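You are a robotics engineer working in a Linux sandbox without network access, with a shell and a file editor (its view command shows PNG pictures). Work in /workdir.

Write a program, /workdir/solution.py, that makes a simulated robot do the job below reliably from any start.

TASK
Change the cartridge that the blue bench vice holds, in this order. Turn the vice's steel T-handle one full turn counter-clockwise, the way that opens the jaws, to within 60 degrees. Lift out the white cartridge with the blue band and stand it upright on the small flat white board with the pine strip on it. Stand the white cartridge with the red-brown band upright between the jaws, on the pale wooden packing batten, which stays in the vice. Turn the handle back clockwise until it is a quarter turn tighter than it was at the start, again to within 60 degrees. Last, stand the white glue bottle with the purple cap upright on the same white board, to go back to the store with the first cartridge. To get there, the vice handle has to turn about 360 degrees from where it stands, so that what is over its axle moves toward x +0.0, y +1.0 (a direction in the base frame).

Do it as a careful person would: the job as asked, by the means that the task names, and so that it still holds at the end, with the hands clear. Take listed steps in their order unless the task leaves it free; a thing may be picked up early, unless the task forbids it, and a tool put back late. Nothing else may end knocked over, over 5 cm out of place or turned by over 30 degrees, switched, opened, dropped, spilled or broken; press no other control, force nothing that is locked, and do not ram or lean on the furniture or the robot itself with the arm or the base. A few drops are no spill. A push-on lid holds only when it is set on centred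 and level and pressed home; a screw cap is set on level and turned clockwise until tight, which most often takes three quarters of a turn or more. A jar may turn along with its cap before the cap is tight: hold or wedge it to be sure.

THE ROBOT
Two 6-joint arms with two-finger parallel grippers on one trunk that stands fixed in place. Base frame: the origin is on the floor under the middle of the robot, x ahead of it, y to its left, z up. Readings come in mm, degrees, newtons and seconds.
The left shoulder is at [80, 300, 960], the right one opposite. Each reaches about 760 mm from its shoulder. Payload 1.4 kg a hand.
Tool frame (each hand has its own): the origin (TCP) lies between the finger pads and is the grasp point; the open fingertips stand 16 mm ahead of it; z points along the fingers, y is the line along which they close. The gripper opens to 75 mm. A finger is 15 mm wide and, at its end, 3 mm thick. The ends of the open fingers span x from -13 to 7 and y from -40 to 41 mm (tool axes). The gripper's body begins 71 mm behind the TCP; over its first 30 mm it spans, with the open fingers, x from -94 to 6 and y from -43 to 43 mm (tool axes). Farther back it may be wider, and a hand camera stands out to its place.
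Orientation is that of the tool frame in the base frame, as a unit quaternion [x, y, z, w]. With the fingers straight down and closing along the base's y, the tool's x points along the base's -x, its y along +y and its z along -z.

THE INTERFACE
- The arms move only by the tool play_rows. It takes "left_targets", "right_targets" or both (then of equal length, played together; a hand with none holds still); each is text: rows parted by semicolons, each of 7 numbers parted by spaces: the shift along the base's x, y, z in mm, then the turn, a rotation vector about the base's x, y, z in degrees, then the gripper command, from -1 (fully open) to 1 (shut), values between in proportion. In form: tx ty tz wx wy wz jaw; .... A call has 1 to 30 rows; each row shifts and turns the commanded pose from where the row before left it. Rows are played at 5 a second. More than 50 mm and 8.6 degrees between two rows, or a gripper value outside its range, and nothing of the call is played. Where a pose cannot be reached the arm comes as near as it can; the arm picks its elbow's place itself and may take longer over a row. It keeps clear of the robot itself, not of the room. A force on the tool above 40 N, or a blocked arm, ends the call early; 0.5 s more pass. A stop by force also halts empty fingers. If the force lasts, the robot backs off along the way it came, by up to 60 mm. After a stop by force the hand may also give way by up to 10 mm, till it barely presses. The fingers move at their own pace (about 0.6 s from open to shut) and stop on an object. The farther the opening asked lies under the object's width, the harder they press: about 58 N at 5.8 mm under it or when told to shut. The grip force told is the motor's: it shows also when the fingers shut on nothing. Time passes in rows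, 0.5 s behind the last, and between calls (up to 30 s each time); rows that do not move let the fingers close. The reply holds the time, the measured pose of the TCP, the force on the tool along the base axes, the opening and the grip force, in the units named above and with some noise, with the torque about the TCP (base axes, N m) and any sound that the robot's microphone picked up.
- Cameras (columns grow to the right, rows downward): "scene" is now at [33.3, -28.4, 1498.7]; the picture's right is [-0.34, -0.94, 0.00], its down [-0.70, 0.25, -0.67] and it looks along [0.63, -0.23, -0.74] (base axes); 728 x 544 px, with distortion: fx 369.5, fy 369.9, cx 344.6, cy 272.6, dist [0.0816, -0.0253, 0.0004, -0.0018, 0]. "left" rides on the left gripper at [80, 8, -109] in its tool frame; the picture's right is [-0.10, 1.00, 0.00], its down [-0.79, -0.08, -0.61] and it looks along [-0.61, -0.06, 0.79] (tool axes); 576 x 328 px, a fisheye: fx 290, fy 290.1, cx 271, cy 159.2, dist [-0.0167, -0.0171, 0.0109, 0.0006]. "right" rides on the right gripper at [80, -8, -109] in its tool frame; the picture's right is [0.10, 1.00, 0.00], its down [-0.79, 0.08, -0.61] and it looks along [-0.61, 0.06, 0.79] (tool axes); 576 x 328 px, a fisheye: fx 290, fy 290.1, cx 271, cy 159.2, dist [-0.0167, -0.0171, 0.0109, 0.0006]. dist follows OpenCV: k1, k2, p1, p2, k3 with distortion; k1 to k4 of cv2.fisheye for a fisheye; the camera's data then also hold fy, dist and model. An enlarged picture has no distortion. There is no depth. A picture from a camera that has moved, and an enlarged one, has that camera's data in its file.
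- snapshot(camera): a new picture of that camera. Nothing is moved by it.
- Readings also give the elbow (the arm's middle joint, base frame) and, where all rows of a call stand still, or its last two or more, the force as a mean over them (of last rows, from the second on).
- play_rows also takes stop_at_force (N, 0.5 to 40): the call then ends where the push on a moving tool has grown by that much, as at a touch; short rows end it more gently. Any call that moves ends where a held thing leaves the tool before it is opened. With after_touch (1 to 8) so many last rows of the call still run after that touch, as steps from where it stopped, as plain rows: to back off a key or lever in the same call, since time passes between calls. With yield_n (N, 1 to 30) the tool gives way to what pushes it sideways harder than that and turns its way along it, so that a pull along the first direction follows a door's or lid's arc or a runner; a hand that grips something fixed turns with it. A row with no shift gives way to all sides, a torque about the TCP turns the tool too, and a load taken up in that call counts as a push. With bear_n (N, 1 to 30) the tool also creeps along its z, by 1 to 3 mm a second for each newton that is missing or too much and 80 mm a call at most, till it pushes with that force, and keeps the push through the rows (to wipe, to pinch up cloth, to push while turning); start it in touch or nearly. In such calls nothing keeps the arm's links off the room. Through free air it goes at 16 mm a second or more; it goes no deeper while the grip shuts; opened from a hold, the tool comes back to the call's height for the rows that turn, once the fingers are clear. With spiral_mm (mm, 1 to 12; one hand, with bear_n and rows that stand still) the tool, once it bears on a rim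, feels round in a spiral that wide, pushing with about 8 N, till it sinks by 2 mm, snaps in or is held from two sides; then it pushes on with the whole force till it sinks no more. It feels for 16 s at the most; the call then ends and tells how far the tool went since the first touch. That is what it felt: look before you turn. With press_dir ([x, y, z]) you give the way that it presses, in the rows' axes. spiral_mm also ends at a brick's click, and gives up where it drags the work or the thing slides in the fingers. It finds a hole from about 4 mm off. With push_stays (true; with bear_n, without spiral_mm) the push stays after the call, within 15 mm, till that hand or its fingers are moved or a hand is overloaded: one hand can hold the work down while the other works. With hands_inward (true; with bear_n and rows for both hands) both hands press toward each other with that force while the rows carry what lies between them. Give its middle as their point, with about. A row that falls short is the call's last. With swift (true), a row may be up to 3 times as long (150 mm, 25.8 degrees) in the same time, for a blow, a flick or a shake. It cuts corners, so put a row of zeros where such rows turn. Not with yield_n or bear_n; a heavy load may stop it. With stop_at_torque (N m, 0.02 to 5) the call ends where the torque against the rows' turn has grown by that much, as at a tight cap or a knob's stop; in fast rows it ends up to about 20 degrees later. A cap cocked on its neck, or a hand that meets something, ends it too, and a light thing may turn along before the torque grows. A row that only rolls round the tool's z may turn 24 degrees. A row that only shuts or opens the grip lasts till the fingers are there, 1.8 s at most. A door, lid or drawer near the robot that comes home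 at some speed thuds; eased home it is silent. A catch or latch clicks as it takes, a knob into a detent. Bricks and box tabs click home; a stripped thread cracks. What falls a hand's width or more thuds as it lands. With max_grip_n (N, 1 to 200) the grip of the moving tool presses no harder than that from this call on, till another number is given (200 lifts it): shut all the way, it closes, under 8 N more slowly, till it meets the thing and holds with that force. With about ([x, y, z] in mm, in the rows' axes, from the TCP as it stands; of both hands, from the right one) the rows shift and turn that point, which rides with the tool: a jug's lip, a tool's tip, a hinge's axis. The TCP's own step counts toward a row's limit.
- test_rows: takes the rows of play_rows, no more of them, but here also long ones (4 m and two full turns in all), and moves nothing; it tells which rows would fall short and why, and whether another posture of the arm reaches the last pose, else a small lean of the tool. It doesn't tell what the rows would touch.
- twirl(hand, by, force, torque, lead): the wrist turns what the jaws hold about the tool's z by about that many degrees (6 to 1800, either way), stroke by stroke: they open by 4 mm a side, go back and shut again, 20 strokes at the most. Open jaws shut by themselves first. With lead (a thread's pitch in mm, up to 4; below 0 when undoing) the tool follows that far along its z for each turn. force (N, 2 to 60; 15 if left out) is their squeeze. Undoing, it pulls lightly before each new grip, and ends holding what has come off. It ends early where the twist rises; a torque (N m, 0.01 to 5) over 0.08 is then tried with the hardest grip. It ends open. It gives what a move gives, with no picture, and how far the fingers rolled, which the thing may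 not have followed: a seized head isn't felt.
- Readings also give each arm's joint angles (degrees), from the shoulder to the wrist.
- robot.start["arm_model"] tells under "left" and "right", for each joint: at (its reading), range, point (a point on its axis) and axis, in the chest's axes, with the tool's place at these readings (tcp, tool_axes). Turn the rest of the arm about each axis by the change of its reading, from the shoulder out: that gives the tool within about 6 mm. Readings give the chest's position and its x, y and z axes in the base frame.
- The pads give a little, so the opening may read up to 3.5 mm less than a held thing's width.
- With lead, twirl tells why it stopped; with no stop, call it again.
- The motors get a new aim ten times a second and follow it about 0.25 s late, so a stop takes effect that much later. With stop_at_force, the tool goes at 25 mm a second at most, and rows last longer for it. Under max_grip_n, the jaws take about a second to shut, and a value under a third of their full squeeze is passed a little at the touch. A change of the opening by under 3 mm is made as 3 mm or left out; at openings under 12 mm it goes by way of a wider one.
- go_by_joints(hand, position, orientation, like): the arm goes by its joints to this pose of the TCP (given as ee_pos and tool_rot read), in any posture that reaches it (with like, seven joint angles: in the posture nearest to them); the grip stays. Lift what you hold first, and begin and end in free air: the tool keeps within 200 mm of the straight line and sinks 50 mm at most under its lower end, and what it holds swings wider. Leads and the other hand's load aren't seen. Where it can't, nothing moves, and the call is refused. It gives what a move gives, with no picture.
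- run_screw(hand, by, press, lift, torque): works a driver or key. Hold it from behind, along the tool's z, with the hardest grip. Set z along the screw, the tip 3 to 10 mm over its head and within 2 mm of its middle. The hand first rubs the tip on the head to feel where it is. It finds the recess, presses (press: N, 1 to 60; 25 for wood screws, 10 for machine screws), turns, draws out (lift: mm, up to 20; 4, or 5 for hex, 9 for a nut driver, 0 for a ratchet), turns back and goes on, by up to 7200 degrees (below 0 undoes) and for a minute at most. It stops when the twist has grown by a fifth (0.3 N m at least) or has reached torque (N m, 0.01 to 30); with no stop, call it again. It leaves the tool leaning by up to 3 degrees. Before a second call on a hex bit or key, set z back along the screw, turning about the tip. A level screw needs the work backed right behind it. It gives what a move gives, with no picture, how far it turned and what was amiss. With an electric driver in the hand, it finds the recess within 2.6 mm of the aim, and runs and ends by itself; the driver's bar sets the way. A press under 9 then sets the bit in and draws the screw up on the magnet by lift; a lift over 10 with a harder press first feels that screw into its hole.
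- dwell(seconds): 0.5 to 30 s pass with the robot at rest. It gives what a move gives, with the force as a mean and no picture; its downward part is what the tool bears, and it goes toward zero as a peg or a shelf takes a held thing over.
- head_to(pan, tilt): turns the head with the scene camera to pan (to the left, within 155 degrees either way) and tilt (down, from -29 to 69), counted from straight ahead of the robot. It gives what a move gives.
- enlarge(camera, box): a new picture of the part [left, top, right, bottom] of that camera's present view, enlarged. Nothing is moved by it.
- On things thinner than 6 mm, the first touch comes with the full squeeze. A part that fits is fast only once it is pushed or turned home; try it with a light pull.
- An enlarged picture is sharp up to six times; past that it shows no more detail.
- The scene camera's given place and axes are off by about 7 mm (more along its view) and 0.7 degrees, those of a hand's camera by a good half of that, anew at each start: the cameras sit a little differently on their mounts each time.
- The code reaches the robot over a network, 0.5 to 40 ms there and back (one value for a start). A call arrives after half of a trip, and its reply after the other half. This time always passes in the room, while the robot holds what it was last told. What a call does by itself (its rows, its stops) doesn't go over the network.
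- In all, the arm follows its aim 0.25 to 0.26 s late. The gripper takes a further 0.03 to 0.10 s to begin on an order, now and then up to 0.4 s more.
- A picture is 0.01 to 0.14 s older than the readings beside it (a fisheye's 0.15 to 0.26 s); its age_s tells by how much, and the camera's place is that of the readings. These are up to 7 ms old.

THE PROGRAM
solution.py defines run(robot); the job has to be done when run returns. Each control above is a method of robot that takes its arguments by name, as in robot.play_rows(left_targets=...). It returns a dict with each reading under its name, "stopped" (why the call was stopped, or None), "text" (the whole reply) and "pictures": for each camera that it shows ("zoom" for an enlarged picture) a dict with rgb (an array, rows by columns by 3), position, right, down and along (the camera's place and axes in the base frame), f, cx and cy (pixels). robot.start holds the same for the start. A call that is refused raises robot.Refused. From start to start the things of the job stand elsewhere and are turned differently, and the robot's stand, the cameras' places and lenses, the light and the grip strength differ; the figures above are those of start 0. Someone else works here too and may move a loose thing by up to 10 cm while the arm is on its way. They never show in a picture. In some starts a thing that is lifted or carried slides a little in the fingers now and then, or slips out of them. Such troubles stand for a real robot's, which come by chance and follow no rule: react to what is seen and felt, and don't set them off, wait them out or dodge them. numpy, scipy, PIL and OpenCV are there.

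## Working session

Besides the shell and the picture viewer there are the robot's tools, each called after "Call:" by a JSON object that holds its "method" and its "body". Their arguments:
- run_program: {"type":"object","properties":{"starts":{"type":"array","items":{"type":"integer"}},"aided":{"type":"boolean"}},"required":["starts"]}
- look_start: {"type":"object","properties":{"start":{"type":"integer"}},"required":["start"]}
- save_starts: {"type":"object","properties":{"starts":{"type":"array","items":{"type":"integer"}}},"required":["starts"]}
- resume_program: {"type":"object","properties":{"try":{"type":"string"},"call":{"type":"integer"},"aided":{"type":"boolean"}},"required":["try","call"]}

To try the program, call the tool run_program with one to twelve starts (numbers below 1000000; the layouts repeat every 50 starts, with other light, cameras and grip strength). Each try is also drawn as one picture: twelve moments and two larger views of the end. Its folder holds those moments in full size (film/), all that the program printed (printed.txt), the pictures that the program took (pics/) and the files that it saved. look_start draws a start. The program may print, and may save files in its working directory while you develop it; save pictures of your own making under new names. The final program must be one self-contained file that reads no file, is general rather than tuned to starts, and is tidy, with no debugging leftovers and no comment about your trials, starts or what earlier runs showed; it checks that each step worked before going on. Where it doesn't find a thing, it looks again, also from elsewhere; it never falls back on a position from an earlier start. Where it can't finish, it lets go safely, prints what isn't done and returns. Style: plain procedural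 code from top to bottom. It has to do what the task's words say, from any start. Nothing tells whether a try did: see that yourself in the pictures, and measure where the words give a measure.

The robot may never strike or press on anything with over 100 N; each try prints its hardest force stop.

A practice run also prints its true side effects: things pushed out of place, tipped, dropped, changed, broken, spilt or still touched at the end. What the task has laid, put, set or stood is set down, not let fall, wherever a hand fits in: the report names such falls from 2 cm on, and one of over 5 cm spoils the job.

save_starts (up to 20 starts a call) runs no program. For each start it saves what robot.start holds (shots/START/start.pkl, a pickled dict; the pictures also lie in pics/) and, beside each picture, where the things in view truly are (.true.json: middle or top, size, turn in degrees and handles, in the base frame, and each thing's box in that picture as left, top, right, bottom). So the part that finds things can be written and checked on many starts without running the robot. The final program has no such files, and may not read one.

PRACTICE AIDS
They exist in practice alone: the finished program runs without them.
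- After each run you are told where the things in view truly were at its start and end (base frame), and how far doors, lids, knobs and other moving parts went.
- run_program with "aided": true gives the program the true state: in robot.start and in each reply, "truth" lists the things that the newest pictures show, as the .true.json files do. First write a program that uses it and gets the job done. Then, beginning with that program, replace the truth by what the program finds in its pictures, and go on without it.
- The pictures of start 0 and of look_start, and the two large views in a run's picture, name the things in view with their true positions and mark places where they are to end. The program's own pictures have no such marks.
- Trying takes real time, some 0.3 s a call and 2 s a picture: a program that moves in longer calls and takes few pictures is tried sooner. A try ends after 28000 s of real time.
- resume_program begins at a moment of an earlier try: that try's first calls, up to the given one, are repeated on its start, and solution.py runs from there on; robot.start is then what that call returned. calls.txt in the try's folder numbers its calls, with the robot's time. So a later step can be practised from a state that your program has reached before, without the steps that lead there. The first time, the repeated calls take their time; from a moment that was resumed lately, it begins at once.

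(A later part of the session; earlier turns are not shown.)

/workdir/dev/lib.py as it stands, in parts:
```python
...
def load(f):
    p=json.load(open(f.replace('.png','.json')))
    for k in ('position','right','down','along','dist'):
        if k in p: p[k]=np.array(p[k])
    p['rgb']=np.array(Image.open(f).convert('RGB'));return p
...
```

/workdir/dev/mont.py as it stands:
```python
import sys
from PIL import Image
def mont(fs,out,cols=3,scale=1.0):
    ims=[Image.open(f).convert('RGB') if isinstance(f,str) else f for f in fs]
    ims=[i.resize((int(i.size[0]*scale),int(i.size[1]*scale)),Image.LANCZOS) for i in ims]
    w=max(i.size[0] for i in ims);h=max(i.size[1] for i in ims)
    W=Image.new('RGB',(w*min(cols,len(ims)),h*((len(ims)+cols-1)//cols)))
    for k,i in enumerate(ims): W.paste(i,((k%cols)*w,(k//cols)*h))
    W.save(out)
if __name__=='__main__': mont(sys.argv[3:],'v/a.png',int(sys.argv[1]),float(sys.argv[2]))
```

```bash
cd /workdir; cat parts/30_move.py parts/40_world.py parts/50_grip.py
```

```text
# ---------------------------------------------------------------- moving
# The job is a dict: the robot, its last readings, each hand's jaw command and what is known of the things.

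BRISK, CALM, SLOW = (42.0, 7.5), (24.0, 4.5), (9.0, 2.0)  # mm and degrees a row


def act(job, control, **arguments):
    reply = getattr(job["robot"], control)(**arguments)
    if "time_s" in reply:
        job["reading"] = reply
    return reply


def joints(job, hand):
    j, side = job["reading"][hand + "_joint angles"], SIDE[hand]
    return np.array([-side * j[0], j[1], j[3], j[4], side * (j[5] - 90), -side * j[6]])


def pose(job, hand):
    reading = job["reading"]
    return np.array(reading[hand + "_ee_pos"]), Rotation.from_quat(reading[hand + "_tool_rot"]).as_matrix()


def opening(job, hand):
    return job["reading"][hand + "_gripper_width"]


def play(job, hand, rows, **options):
    """Plays rows of shift and turn with the hand's jaw command; tells why it was stopped, or None."""
    jaw = 1 - 2 * job["jaw"][hand] / FULL_OPENING
    for first in range(0, len(rows), 30):
        text = "; ".join(" ".join(f"{x:.3f}" for x in (*row, jaw)) for row in rows[first:first + 30])
        stopped = act(job, "play_rows", **{hand + "_targets": text}, **options)["stopped"]
        if stopped:
            return stopped
    return None


def set_jaws(job, hand, width, **options):
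    job["jaw"][hand] = width
    play(job, hand, np.zeros((3, 6)), **options)
    return opening(job, hand)


def rows_along(tcps, rots, speed):
    """Rows that follow a finely sampled leg of tool poses, easing in and out."""
    steps = np.hstack([np.diff(tcps, axis=0), spin_between(rots[:-1], rots[1:])])
    cost = np.maximum(np.linalg.norm(steps[:, :3], axis=1) / speed[0], np.linalg.norm(steps[:, 3:], axis=1) / speed[1])
    covered = np.concatenate([[0], np.cumsum(cost + 1e-9)])
    count = int(np.ceil(covered[-1] + 1.3))
    share = np.minimum(np.minimum(np.arange(1, count + 1), np.arange(count, 0, -1)) * 0.4 + 0.15, 1.0)
    at = np.interp(np.concatenate([[0], np.cumsum(share)]) / share.sum() * covered[-1], covered, np.arange(len(covered)))
    index = np.minimum(at.astype(int), len(steps) - 1)
    part = (at - index)[:, None] * steps[index]
    tcps, rots = tcps[index] + part[:, :3], spin(part[:, 3:]) @ rots[index]
    return np.hstack([np.diff(tcps, axis=0), spin_between(rots[:-1], rots[1:])])


def follow(job, hand, legs, speed, force=None, **options):
    """Plays legs of joint vectors, leading the joints by what the hand's force bends them.

    A new force takes over from the old one along the first leg."""
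    point, old = job["push"][hand]
    new = old if force is None else force
    job["push"][hand] = (point, new)
    rows = []
    for leg in legs:
        led = leg + joint_lead(hand, leg, point, np.linspace(old, new, len(leg)))
        rows.append(rows_along(*link_frames(hand, led)[3], speed))
        old = new
    return play(job, hand, np.vstack(rows + [np.zeros((1, 6))]), **options)


def straight(hand, start, goal):
    """Joint vectors on the straight way between two tool poses."""
    swing = spin_between(start[1], goal[1])
    count = int(max(np.linalg.norm(goal[0] - start[0]) / 8, np.linalg.norm(swing) / 2)) + 3
    share = np.linspace(0, 1, count)[:, None]
    return solve_joints(hand, start[0] + share * (goal[0] - start[0]), spin(share * swing) @ start[1])


def move_to(job, hand, tcp, rot, speed=CALM, force=None):
    leg = straight(hand, pose(job, hand), (tcp, rot))
    if np.isnan(leg).any():
        raise Trouble(f"the {hand} arm can't reach far enough")
    return follow(job, hand, [leg], speed, force)


def settle_at(job, hand, tcp, rot, within=2.0):
    """Takes out what the soft joints fall short by."""
    for _ in range(4):
        now, now_rot = pose(job, hand)
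        if np.linalg.norm(tcp - now) < within and np.linalg.norm(spin_between(now_rot, rot)) < 1.2:
            break
        move_to(job, hand, now + 0.8 * (tcp - now), spin(0.7 * spin_between(now_rot, rot)) @ now_rot)


def travel(job, hand, goal, obstacles):
    """Takes the empty hand round the obstacles to a joint vector."""
    for _ in range(3):
        width = max(opening(job, hand), job["jaw"][hand])
        legs = joint_route(hand, joints(job, hand), goal, obstacles, width)
        if legs is None:
            raise Trouble(f"no clear way for the {hand} arm")
        follow(job, hand, legs, BRISK)
        if np.abs(joints(job, hand) - goal).max() < 8:
            return
    raise Trouble(f"the {hand} arm doesn't get where it should")


def rise_clear(job, hand):
    """Lifts a hand above all things on the bench, staying over the spot that it covers now."""
    middle = np.array([-44.0, 0.0, -85.0])
    tcp, rot = pose(job, hand)
    centre, yaw, pitch, leg = tcp + rot @ middle, heading(-rot[:, 0]), 0.0, [joints(job, hand)]
    for height in np.arange(centre[2] + 6, 1235, 6):
        while pitch < 90:
            tipped = spin(-pitch * turn(2, yaw)[:, 1]) @ rot
            q = solve_joints(hand, np.array([*centre[:2], height]) - tipped @ middle, tipped)
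            if joint_room(q) > 4:
                leg.append(q)
                break
            pitch += 0.5
    job["jaw"][hand] = 0.0
    follow(job, hand, [np.array(leg)], CALM)


# ---------------------------------------------------------------- the things of the job
# The vice's frame lies on the floor under the middle of the slot: x along the screw toward the bench, y along the jaws.
# The board's frame lies on the floor under its middle: x across the strip, away from the vice, y along the strip.

BENCH_TOP, BOARD_TOP, BATTEN_TOP = 860.0, 877.0, 823.0
HUB = np.array([-186.0, 0.0, 777.0])
KNOB_RADIUS = 82.0
# For each loose thing: its height, its radius, how high the fingers take it, its weight (N) and how high that acts.
LOOSE = {"blue": dict(height=235.0, radius=23.0, grip=172.0, weight=3.5, middle=110.0),
         "red": dict(height=235.0, radius=23.0, grip=172.0, weight=3.5, middle=110.0),
         "bottle": dict(height=175.0, radius=33.0, grip=140.0, weight=2.5, middle=60.0)}
PINCH = np.array([-6.0, 0.0, -12.0])  # where the pads hold things, in the tool frame


def block(frame, low, high):
    low, high = np.array(low, float), np.array(high, float)
    return ("box", frame[0] + frame[1] @ ((low + high) / 2), frame[1], (high - low) / 2)


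def knob_at(frame, angle):
    """A knob of the T-handle; the angle counts from the top, the way that opens the jaws."""
    return frame[0] + (HUB + turn(0, -np.asarray(angle, float)) @ (KNOB_RADIUS * UP)) @ frame[1].T


def thing_rods(name, foot, axis=UP):
    size = LOOSE[name]
    radius, height = size["radius"], size["height"]
    if name == "bottle":
        return [("rod", foot + 15 * axis, foot + 95 * axis, radius), ("rod", foot, foot + (height - 8) * axis, 13.0)]
    return [("rod", foot + 12 * axis, foot + (height - 26) * axis, radius + 1)]


def obstacles(job, hand, without=(), standing=None):
    """All that a hand has to keep off; standing gives other places for loose things."""
    vice, board = job["vice"], job["board"]
    found = [block(vice, (38, -380, 0), (2000, 700, BENCH_TOP)),
             block(vice, (-118, -90, 750), (-54, 90, 806)),
             block(vice, (-58, -90, 760), (-27, 90, BENCH_TOP)),
             block(board, (-22, -110, 0), (22, 110, BOARD_TOP + 18)),
             block(board, (-100, -360, 0), (300, -150, 970)),
             block(board, (120, -500, 0), (1500, 500, 1060))]
    if "slot" not in without:
        found.append(block(vice, (-27, -130, 760), (38, 130, BENCH_TOP)))
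    if "board" not in without:
        found.append(block(board, (-100, -150, 0), (100, 150, BOARD_TOP)))
    if "handle" not in without:
        found.append(("rod", knob_at(vice, job["handle"]), knob_at(vice, job["handle"] + 180), 14.0))
        found.append(("rod", vice[0] + vice[1] @ HUB, vice[0] + HUB[2] * UP, 14.0))
    for name, foot in {**job["foot"], **(standing or {})}.items():
        if name not in without and foot is not None:
            found += thing_rods(name, foot)
    centres, radii, _ = arm_balls(OTHER[hand], PARKED[OTHER[hand]], FULL_OPENING)
    return found + [("rod", centres[0, a], centres[0, b], 55.0) for a, b in ((0, 2), (3, 7), (7, 12))]


PARKED = {hand: np.array([80.0 * SIDE[hand], -10.0, 110.0, -5.0, 0.0, 0.0]) for hand in SIDE}


# ---------------------------------------------------------------- choosing grips

PITCHES = (0.0, 8.0, 16.0, 24.0, 32.0, 40.0)
BACK_OFF = 85.0
SLOT_ENTRY, SLOT_PLACE, SLOT_SLIDE_HEIGHT = 122.0, 25.0, 839.0


def side_grip(name, foot, yaw, pitch):
    """Tool pose that holds an upright thing; foot and yaw may be stacks."""
    rot = aim(yaw, pitch)
    return foot + LOOSE[name]["grip"] * UP - rot @ PINCH, rot


def way_out(yaw, slope):
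    """The step by which the open fingers leave a thing."""
    return -BACK_OFF * aim(yaw, slope)[..., 2]


def best_stance(hand, name, feet, pitch, blockers):
    """(merit, yaw, slope of the way out) for a hand that comes to a thing at feet[0] and moves it through the other feet."""
    direct = heading(feet[0] - arm_base(hand))
    yaws = direct + np.arange(-75.0, 76.0, 7.5)
    held = np.array([solve_joints(hand, *side_grip(name, foot, yaws, pitch)) for foot in feet])
    room = clearance(hand, held.reshape(-1, 6), blockers, 60.0).reshape(len(feet), -1).min(0)
    merit = np.minimum(room, 4 * joint_room(held).min(0))
    best = (-np.inf, direct, pitch)
    tcp, rot = side_grip(name, feet[0], yaws, pitch)
    for slope in {0.0, pitch, pitch + 25}:
        out = np.array([solve_joints(hand, tcp + share * way_out(yaws, slope), rot) for share in (0, 0.33, 0.67, 1)])
        room = clearance(hand, out.reshape(-1, 6), blockers, FULL_OPENING).reshape(4, -1).min(0)
        total = np.minimum(np.minimum(merit, room), 4 * joint_room(out).min(0))
        total = np.minimum(total, 35 + 0.1 * total) - 0.06 * np.abs(yaws - direct) - 0.08 * abs(slope - pitch)
        best = max(best, (total.max(), yaws[total.argmax()], slope))
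    return best


def slot_feet(vice, side):
    """The way of a cartridge's foot from its place between the jaws out through one end of the slot."""
    way = [(0, SLOT_PLACE * side, BATTEN_TOP), (0, SLOT_PLACE * side, SLOT_SLIDE_HEIGHT), (0, 75 * side, SLOT_SLIDE_HEIGHT),
           (-3, SLOT_ENTRY * side, SLOT_SLIDE_HEIGHT), (-3, SLOT_ENTRY * side, BENCH_TOP + 45)]
    return vice[0] + np.array(way) @ vice[1].T


def board_feet(board, along):
    return board[0] + np.array([(-63, along, BOARD_TOP), (-63, along, BOARD_TOP + 45)]) @ board[1].T


def lift_feet(foot):
    return np.array([foot, [*foot[:2], max(foot[2] + 30, BENCH_TOP + 35)]])


def grip_options(job, name, goals, hands=SIDE, pitches=PITCHES, standing=None):
    """Ways to move a thing from where it stands to one of the goals (lists of feet), the best first."""
    options = []
    for hand in hands:
        blockers = obstacles(job, hand, (name,), standing)
        others = [rod for other, foot in {**job["foot"], **(standing or {})}.items()
                  if other != name and foot is not None for rod in thing_rods(other, foot)]
        for pitch in pitches:
            take = best_stance(hand, name, lift_feet(job["foot"][name]), pitch, blockers)
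            for feet in goals if take[0] > -20 else ():
                put = best_stance(hand, name, feet, pitch, blockers)
                free = min([distance_to(rod, feet + 50 * UP).min() - LOOSE[name]["radius"] for rod in others] + [99])
                merit = min(take[0], put[0], free) + 0.1 * (take[0] + put[0]) - 0.1 * abs(pitch - 20)
                options.append(dict(merit=merit, hand=hand, pitch=pitch, take=take[1:], put=put[1:], feet=feet))
    return sorted(options, key=lambda option: -option["merit"])


def carry_route(job, hand, name, pitch, start, goal, blockers):
    """Legs of joint vectors that carry an upright thing; start and goal are (x, y, z of its foot, yaw)."""
    size = LOOSE[name]
    level = aim(0.0, pitch).T @ UP
    load = [(*(PINCH + (z - size["grip"]) * level), size["radius"] + 2)
            for z in np.arange(size["radius"] - 3, size["height"] - 15, 30.0)]

    def to_joints(states):
        return solve_joints(hand, *side_grip(name, states[:, :3], states[:, 3], pitch))

    def room(states):
        q = to_joints(states)
        return np.minimum(clearance(hand, q, blockers, 46.0, load), 8 * joint_room(q))

    step = np.array([10.0, 10.0, 7.0, 3.0])
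    rng = np.random.default_rng(2)
    goal = np.append(goal[:3], start[3] + wrap(goal[3] - start[3]))
    for margin, spread in ((28.0, 1.0), (18.0, 1.6), (10.0, 2.4)):
        samples = start + rng.uniform(-0.1, 1.1, (400, 1)) * (goal - start)
        samples += rng.normal(size=(400, 4)) * rng.uniform(0.2, spread, (400, 1)) * [90, 90, 0, 20]
        samples[:, 2] = BENCH_TOP + 45 + rng.exponential(30 * spread ** 2, 400)
        corners = find_route(start, goal, samples, step, room, margin)
        if corners is not None:
            return [to_joints(blend(a, b, step)) for a, b in zip(corners, corners[1:])]
    return None
```

```bash
cd /workdir; cat parts/70_handle.py dev/e4.py dev/truthjob.py dev/lib.py dev/cam.py
```

```text
# ---------------------------------------------------------------- the handle
# The fingers come from above and pinch one knob flat against the bar's plane, so that it turns in them like a crank pin.

KNOB_PINCH = np.array([-8.0, 0.0, -13.0])
KNOB_OPENING = 56.0
KNOB_BACK_OFF = 65.0
MOST_CRANK_FORCE = 30.0


def crank_joints(hand, frame, angles, rot):
    return solve_joints(hand, knob_at(frame, angles) - rot @ KNOB_PINCH, rot)


def plan_stroke(job, remaining):
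    """The hand, its orientation and the knob angles that turn the handle farthest toward the remaining angle."""
    vice, best = job["vice"], (0.0, None)
    for hand in SIDE:
        blockers = obstacles(job, hand, ("handle",))
        for facing in (-90, 90):
            for lean in (0, -15, 15, -30, 30):
                rot = aim(heading(vice[1][:, 0]) + facing, 90.0 + lean)
                for start in (wrap(job["handle"]), wrap(job["handle"] + 180)):
                    angles = np.linspace(start, start + np.clip(remaining, -230, 230), int(min(abs(remaining), 230) / 5) + 2)
                    q = crank_joints(hand, vice, angles, rot)
                    above = solve_joints(hand, knob_at(vice, angles) - rot @ (KNOB_PINCH + KNOB_BACK_OFF * UP), rot)
                    turning = np.minimum(clearance(hand, q, blockers, 22.0), 2.5 * joint_room(q))
                    leaving = np.minimum(clearance(hand, q, blockers, KNOB_OPENING) + 6, 4 * joint_room(above))
                    turning[np.abs(angles + facing / 90 * lean) > 122] = -1
                    room = np.minimum(np.minimum.accumulate(turning), np.minimum(leaving, leaving[0]))
                    merit = np.where(room > 10, np.abs(angles - start) + np.minimum(room, 32) - 0.25 * abs(lean), 0)
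                    merit[0] = 0
                    if merit.max() > best[0]:
                        best = (merit.max(), (hand, rot, start, angles[merit.argmax()]))
    if best[1] is None:
        raise Trouble("no hand reaches the handle")
    return best[1]


def crank(job, hand, frame, start, end):
    """Carries the pinched knob round from one angle to another; returns the angle that it got to."""
    sign = np.sign(end - start)
    tcp, rot = pose(job, hand)
    frame = (frame[0] + tcp + rot @ KNOB_PINCH - knob_at(frame, start), frame[1])
    job["push"][hand] = (KNOB_PINCH, np.zeros(3))
    sent, now, stalls = start, start, 0
    while sign * (end - now) > 3 and stalls < 3:
        goal = now + sign * min(24.0 if now != start else 12.0, abs(end - now))
        tangent = unit(knob_at(frame, goal + sign) - knob_at(frame, goal - sign))
        leg = crank_joints(hand, frame, np.linspace(sent, goal, 8), rot)
        if follow(job, hand, [leg], (14.0, 3.0), job["crank force"] * tangent) or opening(job, hand) < 8:
            break
        tcp, held = pose(job, hand)
        arm = (tcp + held @ KNOB_PINCH - frame[0]) @ frame[1] - HUB
        reached = goal + wrap(np.degrees(np.arctan2(arm[1], arm[2])) - goal)
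        lead = joint_lead(hand, leg[-1], KNOB_PINCH, tangent)
        mm_per_newton = 1000 * np.radians(lead) @ (lead * JOINT_SPRING)
        short = sign * np.radians(goal - reached) * KNOB_RADIUS
        stalls = stalls + 1 if sign * (reached - now) < 2 and (job["crank force"] >= MOST_CRANK_FORCE or short < 8) else 0
        print('   crank',round(goal),round(reached,1),'f',round(job["crank force"],1),'c',round(mm_per_newton,1),'r',round(np.hypot(arm[1],arm[2]),1),'u',round(arm[0],1),spin_between(rot,held))
        job["crank force"] = np.clip(job["crank force"] + 0.8 * short / mm_per_newton, 0, MOST_CRANK_FORCE)
        sent, now = goal, reached
    follow(job, hand, [crank_joints(hand, frame, np.linspace(sent, now, 8), rot)], (14.0, 3.0), np.zeros(3))
    return now


import pickle,time
LOG=[]
_act=act
def act(job,control,**k):
    r=_act(job,control,**k)
    LOG.append((control,k,{a:b for a,b in r.items() if a!='pictures'},job.get('tag')))
    if r.get('stopped'): print('STOP',len(LOG),r['stopped'])
    if r.get('truth'): job['truth']={**job.get('truth',{}),**{x['name']:x for x in r['truth']}}
    return r
def run(robot):
    np.set_printoptions(precision=1,suppress=True,linewidth=200)
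    job=dict(robot=robot,reading=robot.start,jaw={'left':75.,'right':75.},push={h:(np.zeros(3),np.zeros(3)) for h in SIDE})
    job['crank force']=6.
    try: main(job)
    finally: pickle.dump(LOG,open('log.pkl','wb'))
def snap(job,cam,tag):
    job['tag']=tag;act(job,'snapshot',camera=cam);job['tag']=None
def zoom(job,P,w,tag):
    job['tag']=tag
    d=P-[30,0,1495];act(job,'head_to',pan=float(heading(d)),tilt=float(np.degrees(np.arctan2(-d[2],np.hypot(d[0],d[1])))))
    pic=act(job,'snapshot',camera='scene')['pictures']['scene'] if 'scene' not in job else job['scene'];job['scene']=pic
    w=w/np.linalg.norm(d)*pic['f'];c=(pic['cx'],pic['cy'])
    act(job,'enlarge',camera='scene',box=[int(c[0]-w),int(c[1]-w*.75),int(c[0]+w),int(c[1]+w*.75)]);job['tag']=None
def turn_handle(job,target):
    while abs(target-job['handle'])>15:
        h,rot,a0,a1=plan_stroke(job,target-job['handle']);print('stroke',h,rot[:,2],rot[:,0],a0,a1)
        job['jaw'][h]=KNOB_OPENING
        look=knob_at(job['vice'],0)-rot@(KNOB_PINCH+KNOB_BACK_OFF*UP)
        travel(job,h,solve_joints(h,look,rot),obstacles(job,h));snap(job,h,'handle look')
        P=knob_at(job['vice'],a0)-rot@KNOB_PINCH
        move_to(job,h,P-KNOB_BACK_OFF*rot[:,2],rot)
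        move_to(job,h,P,rot);settle_at(job,h,P,rot,4)
        w=set_jaws(job,h,0.,max_grip_n=45);print(' w',w)
        snap(job,h,'handle held')
        a=crank(job,h,job['vice'],a0,a1)
        snap(job,h,'handle held')
        set_jaws(job,h,KNOB_OPENING)
        move_to(job,h,pose(job,h)[0]-KNOB_BACK_OFF*rot[:,2],rot)
        t=720-job['truth']['vice handle']['now'];print(' thought',job['handle']+a-a0,'true',t);job['handle']=t
    travel(job,h,solve_joints(h,look,rot),obstacles(job,h));snap(job,h,'handle look')
    travel(job,h,PARKED[h],obstacles(job,h))
def report(job,h,name,tag):
    t=job['truth'][NAMES[name]];tcp,rot=pose(job,h)
    pred=tcp+rot@job['inhand']
    print(' ',tag,'true-pred',np.array(t['centre'])-pred,'tilt',t['tilt'],'foot',t['foot_top_z'][0],'rot err',spin_between(job['want'],rot),'F',job['reading'][h+'_ft_force'],'w',opening(job,h))
def carry(job,name,goals):
    o=grip_options(job,name,goals)[0];h=o['hand'];p=o['pitch'];foot=job['foot'][name];print(name,{k:v for k,v in o.items() if k!='feet'})
    zoom(job,foot+120*UP,200,name+' stands')
    tcp,rot=side_grip(name,foot,o['take'][0],p);out=way_out(*o['take'])
    job['jaw'][h]=75.
    travel(job,h,solve_joints(h,tcp+out,rot),obstacles(job,h));settle_at(job,h,tcp+out,rot,4)
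    snap(job,h,name+' pre')
    move_to(job,h,tcp,rot);settle_at(job,h,tcp,rot,3);snap(job,h,name+' at')
    set_jaws(job,h,0.,max_grip_n=200);snap(job,h,name+' shut')
    t=job['truth'][NAMES[name]];c0=np.array([*foot[:2],foot[2]+LOOSE[name]['height']/2]);T,R=pose(job,h);job['inhand']=R.T@(np.array(t['centre'])-T);job['want']=rot
    print('  moved by grip',np.array(t['centre'])-c0,'tcp moved',T-tcp)
    size=LOOSE[name];job['push'][h]=(PINCH+(size['middle']-size['grip'])*rot.T@UP,np.zeros(3))
    tcp2,_=side_grip(name,lift_feet(foot)[-1],o['take'][0],p)
    move_to(job,h,T+3*UP,rot,SLOW,size['weight']*UP)
    move_to(job,h,tcp2,rot);snap(job,h,name+' lifted');report(job,h,name,'lifted');print('  short',tcp2-pose(job,h)[0])
    settle_at(job,h,tcp2,rot,4);report(job,h,name,'settled')
    legs=carry_route(job,h,name,p,np.r_[lift_feet(foot)[-1],o['take'][0]],np.r_[o['feet'][-1],o['put'][0]],obstacles(job,h,(name,)))
    follow(job,h,legs,CALM)
    tcp,rot=side_grip(name,o['feet'][-1],o['put'][0],p);job['want']=rot
    settle_at(job,h,tcp,rot,3);snap(job,h,name+' hover');zoom(job,o['feet'][-1]+100*UP,240,name+' hover');report(job,h,name,'hover')
    for f in o['feet'][-2:0:-1]:
        tcp,rot=side_grip(name,f,o['put'][0],p);move_to(job,h,tcp,rot,SLOW);report(job,h,name,'way');print('  short',tcp-pose(job,h)[0])
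    tcp,rot=side_grip(name,o['feet'][0],o['put'][0],p)
    move_to(job,h,tcp-2*UP,rot,SLOW);report(job,h,name,'down');print('  short',tcp-pose(job,h)[0])
    move_to(job,h,*pose(job,h),SLOW,np.zeros(3));report(job,h,name,'unloaded');print('  short',tcp-pose(job,h)[0])
    set_jaws(job,h,75.);snap(job,h,name+' released');print('  short',tcp-pose(job,h)[0])
    move_to(job,h,pose(job,h)[0]+way_out(*o['put']),rot);snap(job,h,name+' left')
    t=job['truth'][NAMES[name]];job['foot'][name]=np.array([*t['centre'][:2],t['foot_top_z'][0]]);print('  placed err',job['foot'][name]-o['feet'][0],t['tilt'])
    travel(job,h,PARKED[h],obstacles(job,h))
def main(job):
    high=[('box',np.array([900.,0,550]),np.eye(3),np.array([650.,900,550]))]
    for h in SIDE:
        rise_clear(job,h)
        travel(job,h,PARKED[h],high)
    snap(job,'scene','first')
    fill_from_truth(job,job['truth'])
    zoom(job,job['vice'][0]+job['vice'][1]@[-70,0,820],230,'vice')
    zoom(job,job['board'][0]+877*UP,260,'board')
    turn_handle(job,360)
    carry(job,'blue',[board_feet(job['board'],v) for v in (-100,-50)])
    carry(job,'red',[slot_feet(job['vice'],sd) for sd in (1,-1)])
    turn_handle(job,-90)
    carry(job,'bottle',[board_feet(job['board'],v) for v in (-100,-50,0,50,100)])
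    snap(job,'scene','last')
NAMES={'blue':'silicone cartridge','red':'adhesive cartridge','bottle':'glue bottle'}
def fill_from_truth(job,T):
    u=np.array(T['vice handle']['axis']);B=turn(2,heading(u));O=np.array(T['vice handle']['pivot'])+153*B[:,0];O[2]=0
    job['vice']=(O,B);job['board']=(np.array([*T['cleated board']['centre'][:2],0.]),B);job['handle']=0.
    job['foot']={n:np.array([*T[m]['centre'][:2],T[m]['foot_top_z'][0]]) for n,m in NAMES.items()}
import sys,json,pickle,glob,os
from PIL import Image
sys.path.insert(0,'/workdir/dev')
from mont import mont
for f in sorted(glob.glob('/workdir/parts/[1-8]*.py')): exec(compile(open(f).read(),f,'exec'))
np.set_printoptions(precision=1,suppress=True,linewidth=180)
def load(f):
    p=json.load(open(f.replace('.png','.json')))
    for k in ('position','right','down','along','dist'):
        if k in p: p[k]=np.array(p[k])
    p['rgb']=np.array(Image.open(f).convert('RGB'));return p
def up(rgb,s): return cv2.resize(rgb,None,fx=s,fy=s,interpolation=cv2.INTER_CUBIC)
def jac(hand,q):
    T,R=link_frames(hand,q)[3];J=np.zeros((6,6))
    for i in range(6):
        d=np.zeros(6);d[i]=0.01;T2,R2=link_frames(hand,q+d)[3]
        J[:3,i]=(T2-T)/np.radians(.01)/1000;J[3:,i]=spin_between(R,R2)/.01
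    return J
def project(pic,P):
    d=np.asarray(P,float)-pic['position']
    x,y,z=d@pic['right'],d@pic['down'],d@pic['along']
    k=pic.get('dist')
    if pic.get('model')=='fisheye':
        r=np.maximum(np.hypot(x,y),1e-9);t=np.arctan2(r,z);t2=t*t
        s=t*(1+t2*(k[0]+t2*(k[1]+t2*(k[2]+t2*k[3]))))/r
        a,b=x*s,y*s
    else:
        z=np.maximum(z,1e-6);a,b=x/z,y/z
        if k is not None and len(k):
            r2=a*a+b*b;s=1+r2*(k[0]+r2*(k[1]+r2*k[4]))
            a,b=a*s+2*k[2]*a*b+k[3]*(r2+2*a*a),b*s+k[2]*(r2+2*b*b)+2*k[3]*a*b
    return np.stack([pic['f']*a+pic['cx'],pic.get('fy',pic['f'])*b+pic['cy']],-1)
def ray(pic,px):
    px=np.asarray(px,float)
    a0=(px[...,0]-pic['cx'])/pic['f'];b0=(px[...,1]-pic['cy'])/pic.get('fy',pic['f'])
    k=pic.get('dist');a,b,c=a0,b0,np.ones_like(a0)
    if pic.get('model')=='fisheye':
        r=np.maximum(np.hypot(a0,b0),1e-9);t=r
        for _ in range(8):
            t2=t*t;t=r/(1+t2*(k[0]+t2*(k[1]+t2*(k[2]+t2*k[3]))))
        a,b,c=a0*np.sin(t)/r,b0*np.sin(t)/r,np.cos(t)
    elif k is not None and len(k):
        for _ in range(12):
            r2=a*a+b*b;s=1+r2*(k[0]+r2*(k[1]+r2*k[4]))
            a,b=(a0-2*k[2]*a*b-k[3]*(r2+2*a*a))/s,(b0-k[2]*(r2+2*b*b)-2*k[3]*a*b)/s
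    d=a[...,None]*pic['right']+b[...,None]*pic['down']+c[...,None]*pic['along']
    return d/np.linalg.norm(d,axis=-1,keepdims=True)
def on_level(pic,px,z):
    d=ray(pic,px)
    return pic['position']+d*((z-pic['position'][2])/d[...,2])[...,None]
```

```bash
cd /workdir; cat runs/008_start4/printed.txt; ls runs/008_start4 runs/008_start4/pics | head -100
```

```text
stroke right [ 0. -0. -1.] [-0.7  0.7 -0. ] 0.0 117.44680851063829
 w 17.0
   crank 12 9.8 f 6.0 c 5.2 r 82.5 u 0.1 [-0.1 -0.6 -0.5]
   crank 34 31.9 f 6.5 c 4.4 r 83.0 u -0.2 [-0.5 -0.8 -0.4]
   crank 56 53.5 f 7.0 c 3.5 r 83.1 u -0.3 [-0.4 -0.4  0.1]
   crank 78 70.9 f 7.8 c 2.7 r 82.1 u 0.1 [-0.4 -1.   0.4]
   crank 95 94.8 f 10.5 c 2.5 r 79.7 u -1.3 [-0.9 -1.  -0.5]
   crank 117 107.5 f 10.6 c 2.9 r 78.4 u -1.6 [-1.8 -1.1 -1.1]
   crank 117 108.2 f 14.5 c 2.9 r 77.6 u -1.7 [-1.9 -1.1 -1.3]
   crank 117 108.8 f 18.1 c 2.9 r 77.6 u -2.2 [-2.2 -1.2 -1.4]
   crank 117 110.2 f 21.5 c 2.9 r 77.1 u -2.6 [-2.9 -1.5 -1.5]
   crank 117 111.0 f 24.3 c 2.9 r 76.7 u -2.7 [-3.4 -1.7 -1.6]
   crank 117 111.8 f 26.8 c 2.9 r 76.6 u -2.9 [-3.9 -1.9 -1.8]
   crank 117 113.0 f 29.0 c 2.9 r 76.1 u -3.1 [-4.7 -2.3 -1.9]
   crank 117 113.5 f 30.0 c 2.9 r 76.0 u -3.2 [-4.8 -2.3 -2. ]
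   crank 117 113.6 f 30.0 c 2.9 r 76.1 u -3.2 [-5.  -2.4 -2. ]
 thought 113.57329090347044 true 102.70000000000005
stroke right [ 0. -0. -1.] [-0.7  0.7 -0. ] -77.29999999999995 118.44468085106388
 w 17.8
   crank -65 -22.1 f 30.0 c 3.6 r 85.4 u 1.4 [5.4 5.6 1.1]
   crank 2 28.9 f 16.4 c 5.3 r 86.4 u 0.1 [ 4.5  7.2 -0. ]
   crank 53 63.0 f 10.6 c 3.6 r 86.3 u -0.1 [ 1.3  2.9 -0.3]
   crank 87 87.6 f 7.3 c 2.6 r 82.3 u -0.2 [-0.1  0.3 -0.7]
   crank 112 107.2 f 7.1 c 2.8 r 80.3 u -0.7 [-0.9 -0.1 -1.3]
   crank 118 108.2 f 8.9 c 3.0 r 79.7 u -1.1 [-1.3  0.3 -1.6]
   crank 118 108.8 f 12.8 c 3.0 r 79.0 u -1.3 [-1.6  0.4 -1.7]
   crank 118 109.7 f 16.6 c 3.0 r 78.5 u -1.5 [-2.   0.3 -1.9]
   crank 118 111.1 f 20.0 c 3.0 r 78.2 u -1.7 [-3.  -0.  -2.2]
   crank 118 112.0 f 22.8 c 3.0 r 78.2 u -1.8 [-3.6 -0.2 -2.3]
   crank 118 113.0 f 25.3 c 3.0 r 77.5 u -2.0 [-4.  -0.4 -2.4]
   crank 118 113.9 f 27.4 c 3.0 r 77.1 u -2.2 [-4.7 -0.8 -2.6]
STOP 56 stopped in row 3 (right hand): the force on the tool passed its limit at 40 N (the readings are from after the stop); the commanded pose is now the measured one
 thought 293.932709247279 true 274.2
stroke right [ 0. -0. -1.] [-0.7  0.7 -0. ] -85.80000000000001 0.0
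 w 17.0
   crank -74 -34.0 f 29.2 c 3.4 r 84.3 u 0.6 [5.  3.8 0.3]
   crank -10 15.3 f 15.9 c 5.3 r 85.8 u -0.1 [ 4.7  6.5 -0.6]
 thought 375.25965222165274 true 373.8
blue {'merit': np.float64(47.51086336248144), 'hand': 'left', 'pitch': 16.0, 'take': (np.float64(-30.557853168116225), 16.0), 'put': (np.float64(13.209808176124202), 16.0)}
  moved by grip [0.  1.  0.5] tcp moved [ 0.3 -0.3 -0.5]
  lifted true-pred [ 0.1 -0.1 -3.9] tilt 1 foot 878.0 rot err [0.3 0.8 0.2] F [3.0, -1.0, -5.2] w 45.5
  short [-2.6  1.4 13.7]
  settled true-pred [-0.  -0.1 -3.6] tilt 1 foot 892.0 rot err [-0.   0.1  0. ] F [3.4, -2.1, -4.3] w 45.5
  hover true-pred [-1.8 -5.3  1. ] tilt 2 foot 926.0 rot err [-0.2 -0.2  0.1] F [-4.5, 1.9, -2.9] w 45.5
  down true-pred [-1.8 -5.1  0.3] tilt 2 foot 877.0 rot err [-0.5 -1.1  0.2] F [8.4, -4.8, 0.6] w 45.5
  short [-6.1  1.5  0.6]
  unloaded true-pred [-1.  -5.1  2.4] tilt 2 foot 877.0 rot err [-0.5 -1.1  0.2] F [-2.4, 0.0, 1.6] w 45.5
  short [-5.3  1.5  2.7]
  short [-5.1  2.8  2. ]
  placed err [ 9.2 -5.1  0. ] 0
red {'merit': np.float64(48.43453029929379), 'hand': 'right', 'pitch': 24.0, 'take': (np.float64(59.60958522093849), 24.0), 'put': (np.float64(27.711768331590736), 24.0)}
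  moved by grip [ 4.  -2.   0.5] tcp moved [-1.5  2.1 -1.4]
  lifted true-pred [-0.9  1.2 -2.6] tilt 1 foot 890.0 rot err [-0.2  0.1 -0.2] F [-5.4, -6.3, -10.3] w 45.9
  short [0.7 0.9 3.9]
  settled true-pred [-0.5 -0.  -2.1] tilt 1 foot 892.0 rot err [-0.6  0.3 -0.1] F [-5.8, -7.7, -7.7] w 45.9
  hover true-pred [-0.7  5.  -0.6] tilt 2 foot 905.0 rot err [-0.2  0.1 -0.2] F [3.3, 2.9, -4.3] w 45.9
  way true-pred [-1.4  4.3 -0.1] tilt 2 foot 855.0 rot err [ 0.8 -1.1 -0.2] F [2.5, 3.2, -2.3] w 45.9
  short [ -0.3   0.6 -14.9]
  way true-pred [-1.2  4.4  1. ] tilt 1 foot 841.0 rot err [ 0.4 -0.3 -0.4] F [-3.7, -1.0, -5.0] w 45.9
  short [2.7 1.4 0.3]
  way true-pred [-1.3  5.   1.6] tilt 1 foot 844.0 rot err [ 0.1 -0.1  0. ] F [-6.1, -2.7, -5.4] w 45.9
  short [-0.1  0.3 -2. ]
  down true-pred [-1.   4.5  0.9] tilt 1 foot 827.0 rot err [-0.1 -0.1  0.1] F [0.1, 1.2, -2.3] w 45.9
  short [-0.8 -0.3 -1.7]
  unloaded true-pred [-0.6  4.1  2.9] tilt 1 foot 823.0 rot err [-0.3  0.6  0.2] F [0.3, 0.8, 0.3] w 45.9
  short [0.1 0.1 4.4]
  short [-0.9 -0.2  3.1]
  placed err [ 1.5 -4.9  0. ] 0
stroke right [ 0.4 -0.4 -0.9] [-0.6  0.6 -0.5] 13.799999999999955 -147.68936170212768
 w 17.0
   crank 2 -6.1 f 10.5 c 4.7 r 82.9 u -0.7 [-0.7 -1.6 -1.4]
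   crank -30 -34.4 f 8.6 c 3.1 r 82.8 u -1.1 [-0.3 -0.9 -0.9]
   crank -58 -59.4 f 7.0 c 2.5 r 83.2 u -1.1 [ 0.6 -0.  -1. ]
   crank -83 -84.2 f 6.5 c 3.4 r 83.0 u 0.1 [ 0.8 -0.1 -1.1]
   crank -108 -103.8 f 6.3 c 5.2 r 82.6 u 1.6 [ 0.9  0.1 -0.3]
   crank -128 -105.9 f 7.2 c 6.3 r 81.0 u 2.9 [ 1.3 -0.3 -0. ]
   crank -130 -108.1 f 11.2 c 6.4 r 79.7 u 1.5 [ 1.3 -0.  -0. ]
   crank -132 -109.5 f 15.1 c 6.5 r 77.9 u 0.9 [1.4 0.3 0.1]
   crank -133 -112.7 f 19.1 c 6.5 r 77.3 u -0.1 [1.6 0.8 0.2]
   crank -137 -115.5 f 22.8 c 6.6 r 76.3 u -0.4 [2.1 0.9 0.3]
STOP 154 stopped in row 4 (right hand): the arm was blocked (hand on something outside); the commanded pose is now the measured one
STOP 155 stopped in row 13 (right hand): the force on the tool passed its limit at 40 N (the readings are from after the stop); the commanded pose is now the measured one
 thought 244.45477817426513 true 253.39999999999998
stroke right [ 0.4 -0.4 -0.9] [-0.6  0.6 -0.5] 73.39999999999998 -151.7063829787234
 w 17.0
   crank 61 18.6 f 26.5 c 4.1 r 83.0 u 0.4 [-6.4 -9.  -3.6]
   crank -5 -22.3 f 14.6 c 4.4 r 84.1 u -0.9 [-2.7 -3.9 -3.2]
   crank -46 -52.5 f 10.3 c 2.6 r 83.3 u -1.2 [-0.2 -1.1 -1.9]
   crank -76 -77.3 f 7.5 c 3.1 r 83.7 u -0.6 [ 0.5 -0.5 -1.6]
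   crank -101 -102.7 f 7.2 c 4.8 r 82.8 u 1.6 [ 0.8  0.  -0.5]
   crank -127 -105.9 f 6.9 c 6.3 r 81.2 u 3.1 [ 1.2 -0.5 -0.4]
   crank -130 -108.0 f 10.6 c 6.4 r 79.3 u 1.8 [ 1.2 -0.3 -0.4]
   crank -132 -109.5 f 14.5 c 6.5 r 78.2 u 1.5 [ 1.3  0.1 -0.2]
   crank -133 -112.6 f 18.5 c 6.5 r 77.0 u 0.3 [ 1.4  0.7 -0.1]
STOP 174 stopped in row 5 (right hand): the arm was blocked (hand on something outside); the commanded pose is now the measured one
STOP 175 stopped in row 15 (right hand): the force on the tool passed its limit at 40 N (the readings are from after the stop); the commanded pose is now the measured one
 thought 67.40247964134616 true 77.70000000000005
stroke right [ 0. -0. -1.] [-0.7  0.7 -0. ] 77.70000000000005 -90.0
 w 17.8
   crank 66 41.8 f 22.1 c 3.1 r 81.7 u 0.5 [-1.  -2.7 -1.2]
   crank 18 0.5 f 13.3 c 5.1 r 84.4 u -1.1 [-2.7 -4.2 -1.9]
   crank -23 -21.5 f 9.4 c 5.1 r 84.2 u -1.6 [-0.4  0.  -1. ]
   crank -45 -42.5 f 9.8 c 4.3 r 84.2 u -1.5 [-0.1  0.2 -0.5]
   crank -66 -64.5 f 10.7 c 3.6 r 83.9 u -1.4 [-0.1  0.2 -0.2]
   crank -88 -85.6 f 11.3 c 3.5 r 81.9 u -0.4 [ 0.1  0.2 -0.2]
   crank -90 -88.6 f 12.2 c 3.5 r 81.2 u 0.1 [ 0.1  0.2 -0.2]
 thought -88.56197683108587 true -85.5
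bottle {'merit': np.float64(52.04080153835392), 'hand': 'left', 'pitch': 32.0, 'take': (np.float64(-0.2592551515013859), 32.0), 'put': (np.float64(-8.842982412663101), 32.0)}
  moved by grip [-1.  -1.   0.5] tcp moved [5.1 0.4 7.5]
  lifted true-pred [-0.3 -0.2 -1.3] tilt 4 foot 873.0 rot err [ 0.1  1.8 -0.1] F [0.3, 0.4, -5.6] w 26.6
  short [ 1.9  0.3 12. ]
  settled true-pred [-0.5 -1.4 -1.2] tilt 3 foot 882.0 rot err [-0.2  0.9  0.1] F [-0.2, -0.2, -5.2] w 26.6
  hover true-pred [ 0.  -0.1 -1.9] tilt 2 foot 913.0 rot err [-0.1  0.   0. ] F [-2.7, 0.2, -2.2] w 26.6
  down true-pred [ 0.1  0.9 -1.2] tilt 1 foot 877.0 rot err [-0.3 -1.5 -0. ] F [0.9, 0.0, 0.6] w 26.6
  short [-4.3  1.3 -8.7]
  unloaded true-pred [ 1.  -0.2 -0.1] tilt 1 foot 877.0 rot err [-0.2 -1.9  0. ] F [-0.1, -0.5, 3.2] w 26.6
  short [-5.1  1.2 -7.7]
  short [-5.4  0.7 -8.6]
  placed err [-0.7 -3.2  0. ] 0
runs/008_start4:
calls.txt
film
film.png
log.pkl
pics
printed.txt
solution.py

runs/008_start4/pics:
000_left.json
000_left.png
000_right.json
000_right.png
000_scene.json
000_scene.png
007_scene.json
007_scene.png
009_scene.json
009_scene.png
010_zoom.json
010_zoom.png
012_zoom.json
012_zoom.png
015_right.json
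015_right.png
023_right.json
023_right.png
043_right.json
043_right.png
048_right.json
048_right.png
053_right.json
053_right.png
072_right.json
072_right.png
077_right.json
077_right.png
082_right.json
082_right.png
087_right.json
087_right.png
092_right.json
092_right.png
096_zoom.json
096_zoom.png
101_left.json
101_left.png
104_left.json
104_left.png
106_left.json
106_left.png
110_left.json
110_left.png
117_left.json
117_left.png
119_zoom.json
119_zoom.png
124_left.json
124_left.png
126_left.json
126_left.png
130_zoom.json
130_zoom.png
135_right.json
135_right.png
138_right.json
138_right.png
140_right.json
140_right.png
144_right.json
144_right.png
150_right.json
150_right.png
152_zoom.json
152_zoom.png
160_right.json
160_right.png
163_right.json
163_right.png
167_right.json
167_right.png
172_right.json
172_right.png
187_right.json
187_right.png
191_right.json
191_right.png
196_right.json
196_right.png
209_right.json
209_right.png
213_right.json
213_right.png
219_right.json
219_right.png
229_right.json
229_right.png
233_right.json
233_right.png
```

View /workdir/start0/pics/000_scene.png

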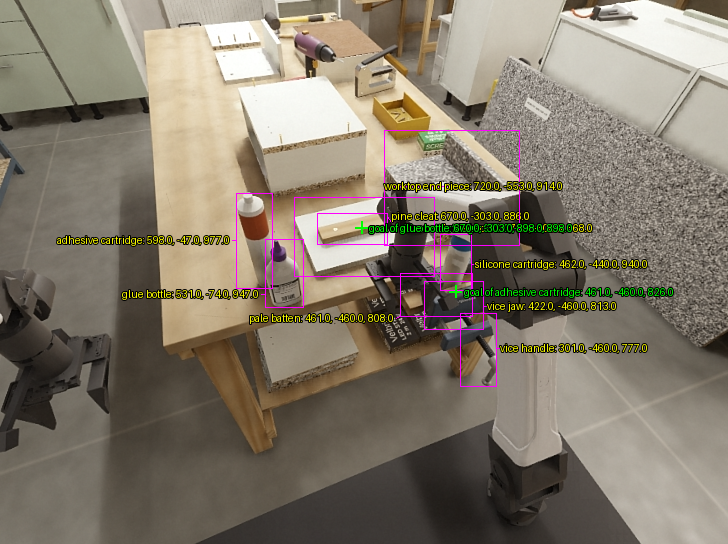

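```bash
cd /workdir; cat dev/mont.py; cat > dev/tags.py <<'E'
import pickle,sys
L=pickle.load(open(sys.argv[1]+'/log.pkl','rb'))
for i,(c,k,r,t) in enumerate(L):
    if c in('snapshot','enlarge'): print(i+1,k['camera'],t,end=' | ')
E
python3 dev/tags.py runs/008_start4; cd runs/008_start4/pics; python3 /workdir/dev/mont.py 2 1 007_scene.png 010_zoom.png 012_zoom.png 096_zoom.png
```

```text
import sys
from PIL import Image
def mont(fs,out,cols=3,scale=1.0):
    ims=[Image.open(f).convert('RGB') if isinstance(f,str) else f for f in fs]
    ims=[i.resize((int(i.size[0]*scale),int(i.size[1]*scale)),Image.LANCZOS) for i in ims]
    w=max(i.size[0] for i in ims);h=max(i.size[1] for i in ims)
    W=Image.new('RGB',(w*min(cols,len(ims)),h*((len(ims)+cols-1)//cols)))
    for k,i in enumerate(ims): W.paste(i,((k%cols)*w,(k//cols)*h))
    W.save(out)
if __name__=='__main__': mont(sys.argv[3:],'v/a.png',int(sys.argv[1]),float(sys.argv[2]))
5 scene first | 7 scene vice | 8 scene vice | 10 scene board | 12 right handle look | 19 right handle held | 35 right handle held | 39 right handle look | 43 right handle held | 58 right handle held | 62 right handle look | 66 right handle held | 70 right handle held | 74 right handle look | 77 scene blue stands | 81 left blue pre | 84 left blue at | 86 left blue shut | 89 left blue lifted | 95 left blue hover | 97 scene blue hover | 101 left blue released | 103 left blue left | 106 scene red stands | 110 right red pre | 113 right red at | 115 right red shut | 118 right red lifted | 124 right red hover | 126 scene red hover | 133 right red released | 135 right red left | 138 right handle look | 143 right handle held | 156 right handle held | 160 right handle look | 164 right handle held | 176 right handle held | 180 right handle look | 185 right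 handle held | 194 right handle held | 198 right handle look | 201 scene bottle stands | 204 left bottle pre | 207 left bottle at | 209 left bottle shut | 212 left bottle lifted | 217 left bottle hover | 219 scene bottle hover | 223 left bottle released | 225 left bottle left | 227 scene last | Traceback (most recent call last):
  File "/workdir/dev/mont.py", line 10, in <module>
    if __name__=='__main__': mont(sys.argv[3:],'v/a.png',int(sys.argv[1]),float(sys.argv[2]))
                             ~~~~^^^^^^^^^^^^^^^^^^^^^^^^^^^^^^^^^^^^^^^^^^^^^^^^^^^^^^^^^^^^
  File "/workdir/dev/mont.py", line 9, in mont
    W.save(out)
    ~~~~~~^^^^^
    fp = builtins.open(filename, "w+b")
FileNotFoundError: [Errno 2] No such file or directory: 'v/a.png'
```

View /workdir/v/a.png

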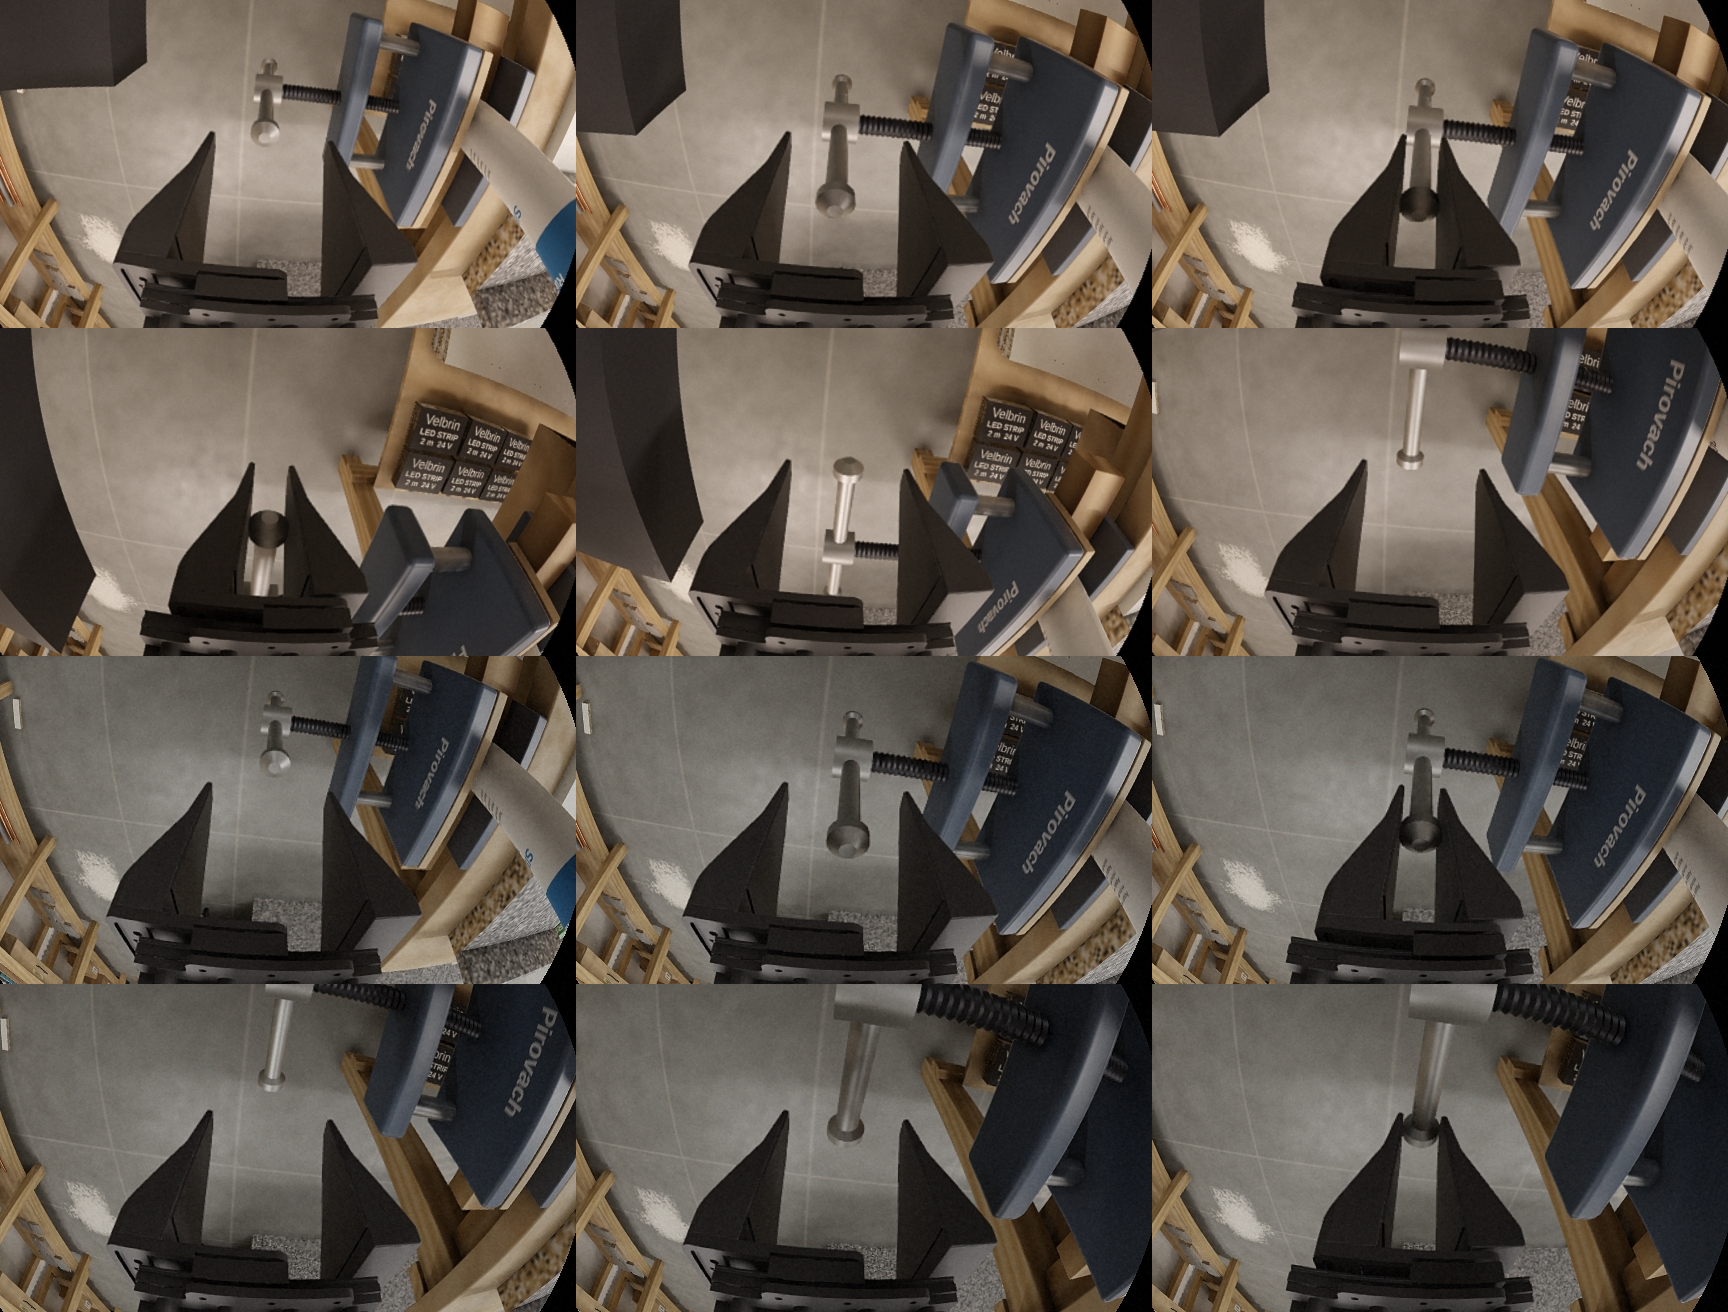

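```bash
cd /workdir; sed -i "s#'v/a.png'#'/workdir/v/a.png'#" dev/mont.py; cd runs/008_start4/pics; python3 /workdir/dev/mont.py 2 1 007_scene.png 010_zoom.png 012_zoom.png 096_zoom.png
```

```text
(no output)
```

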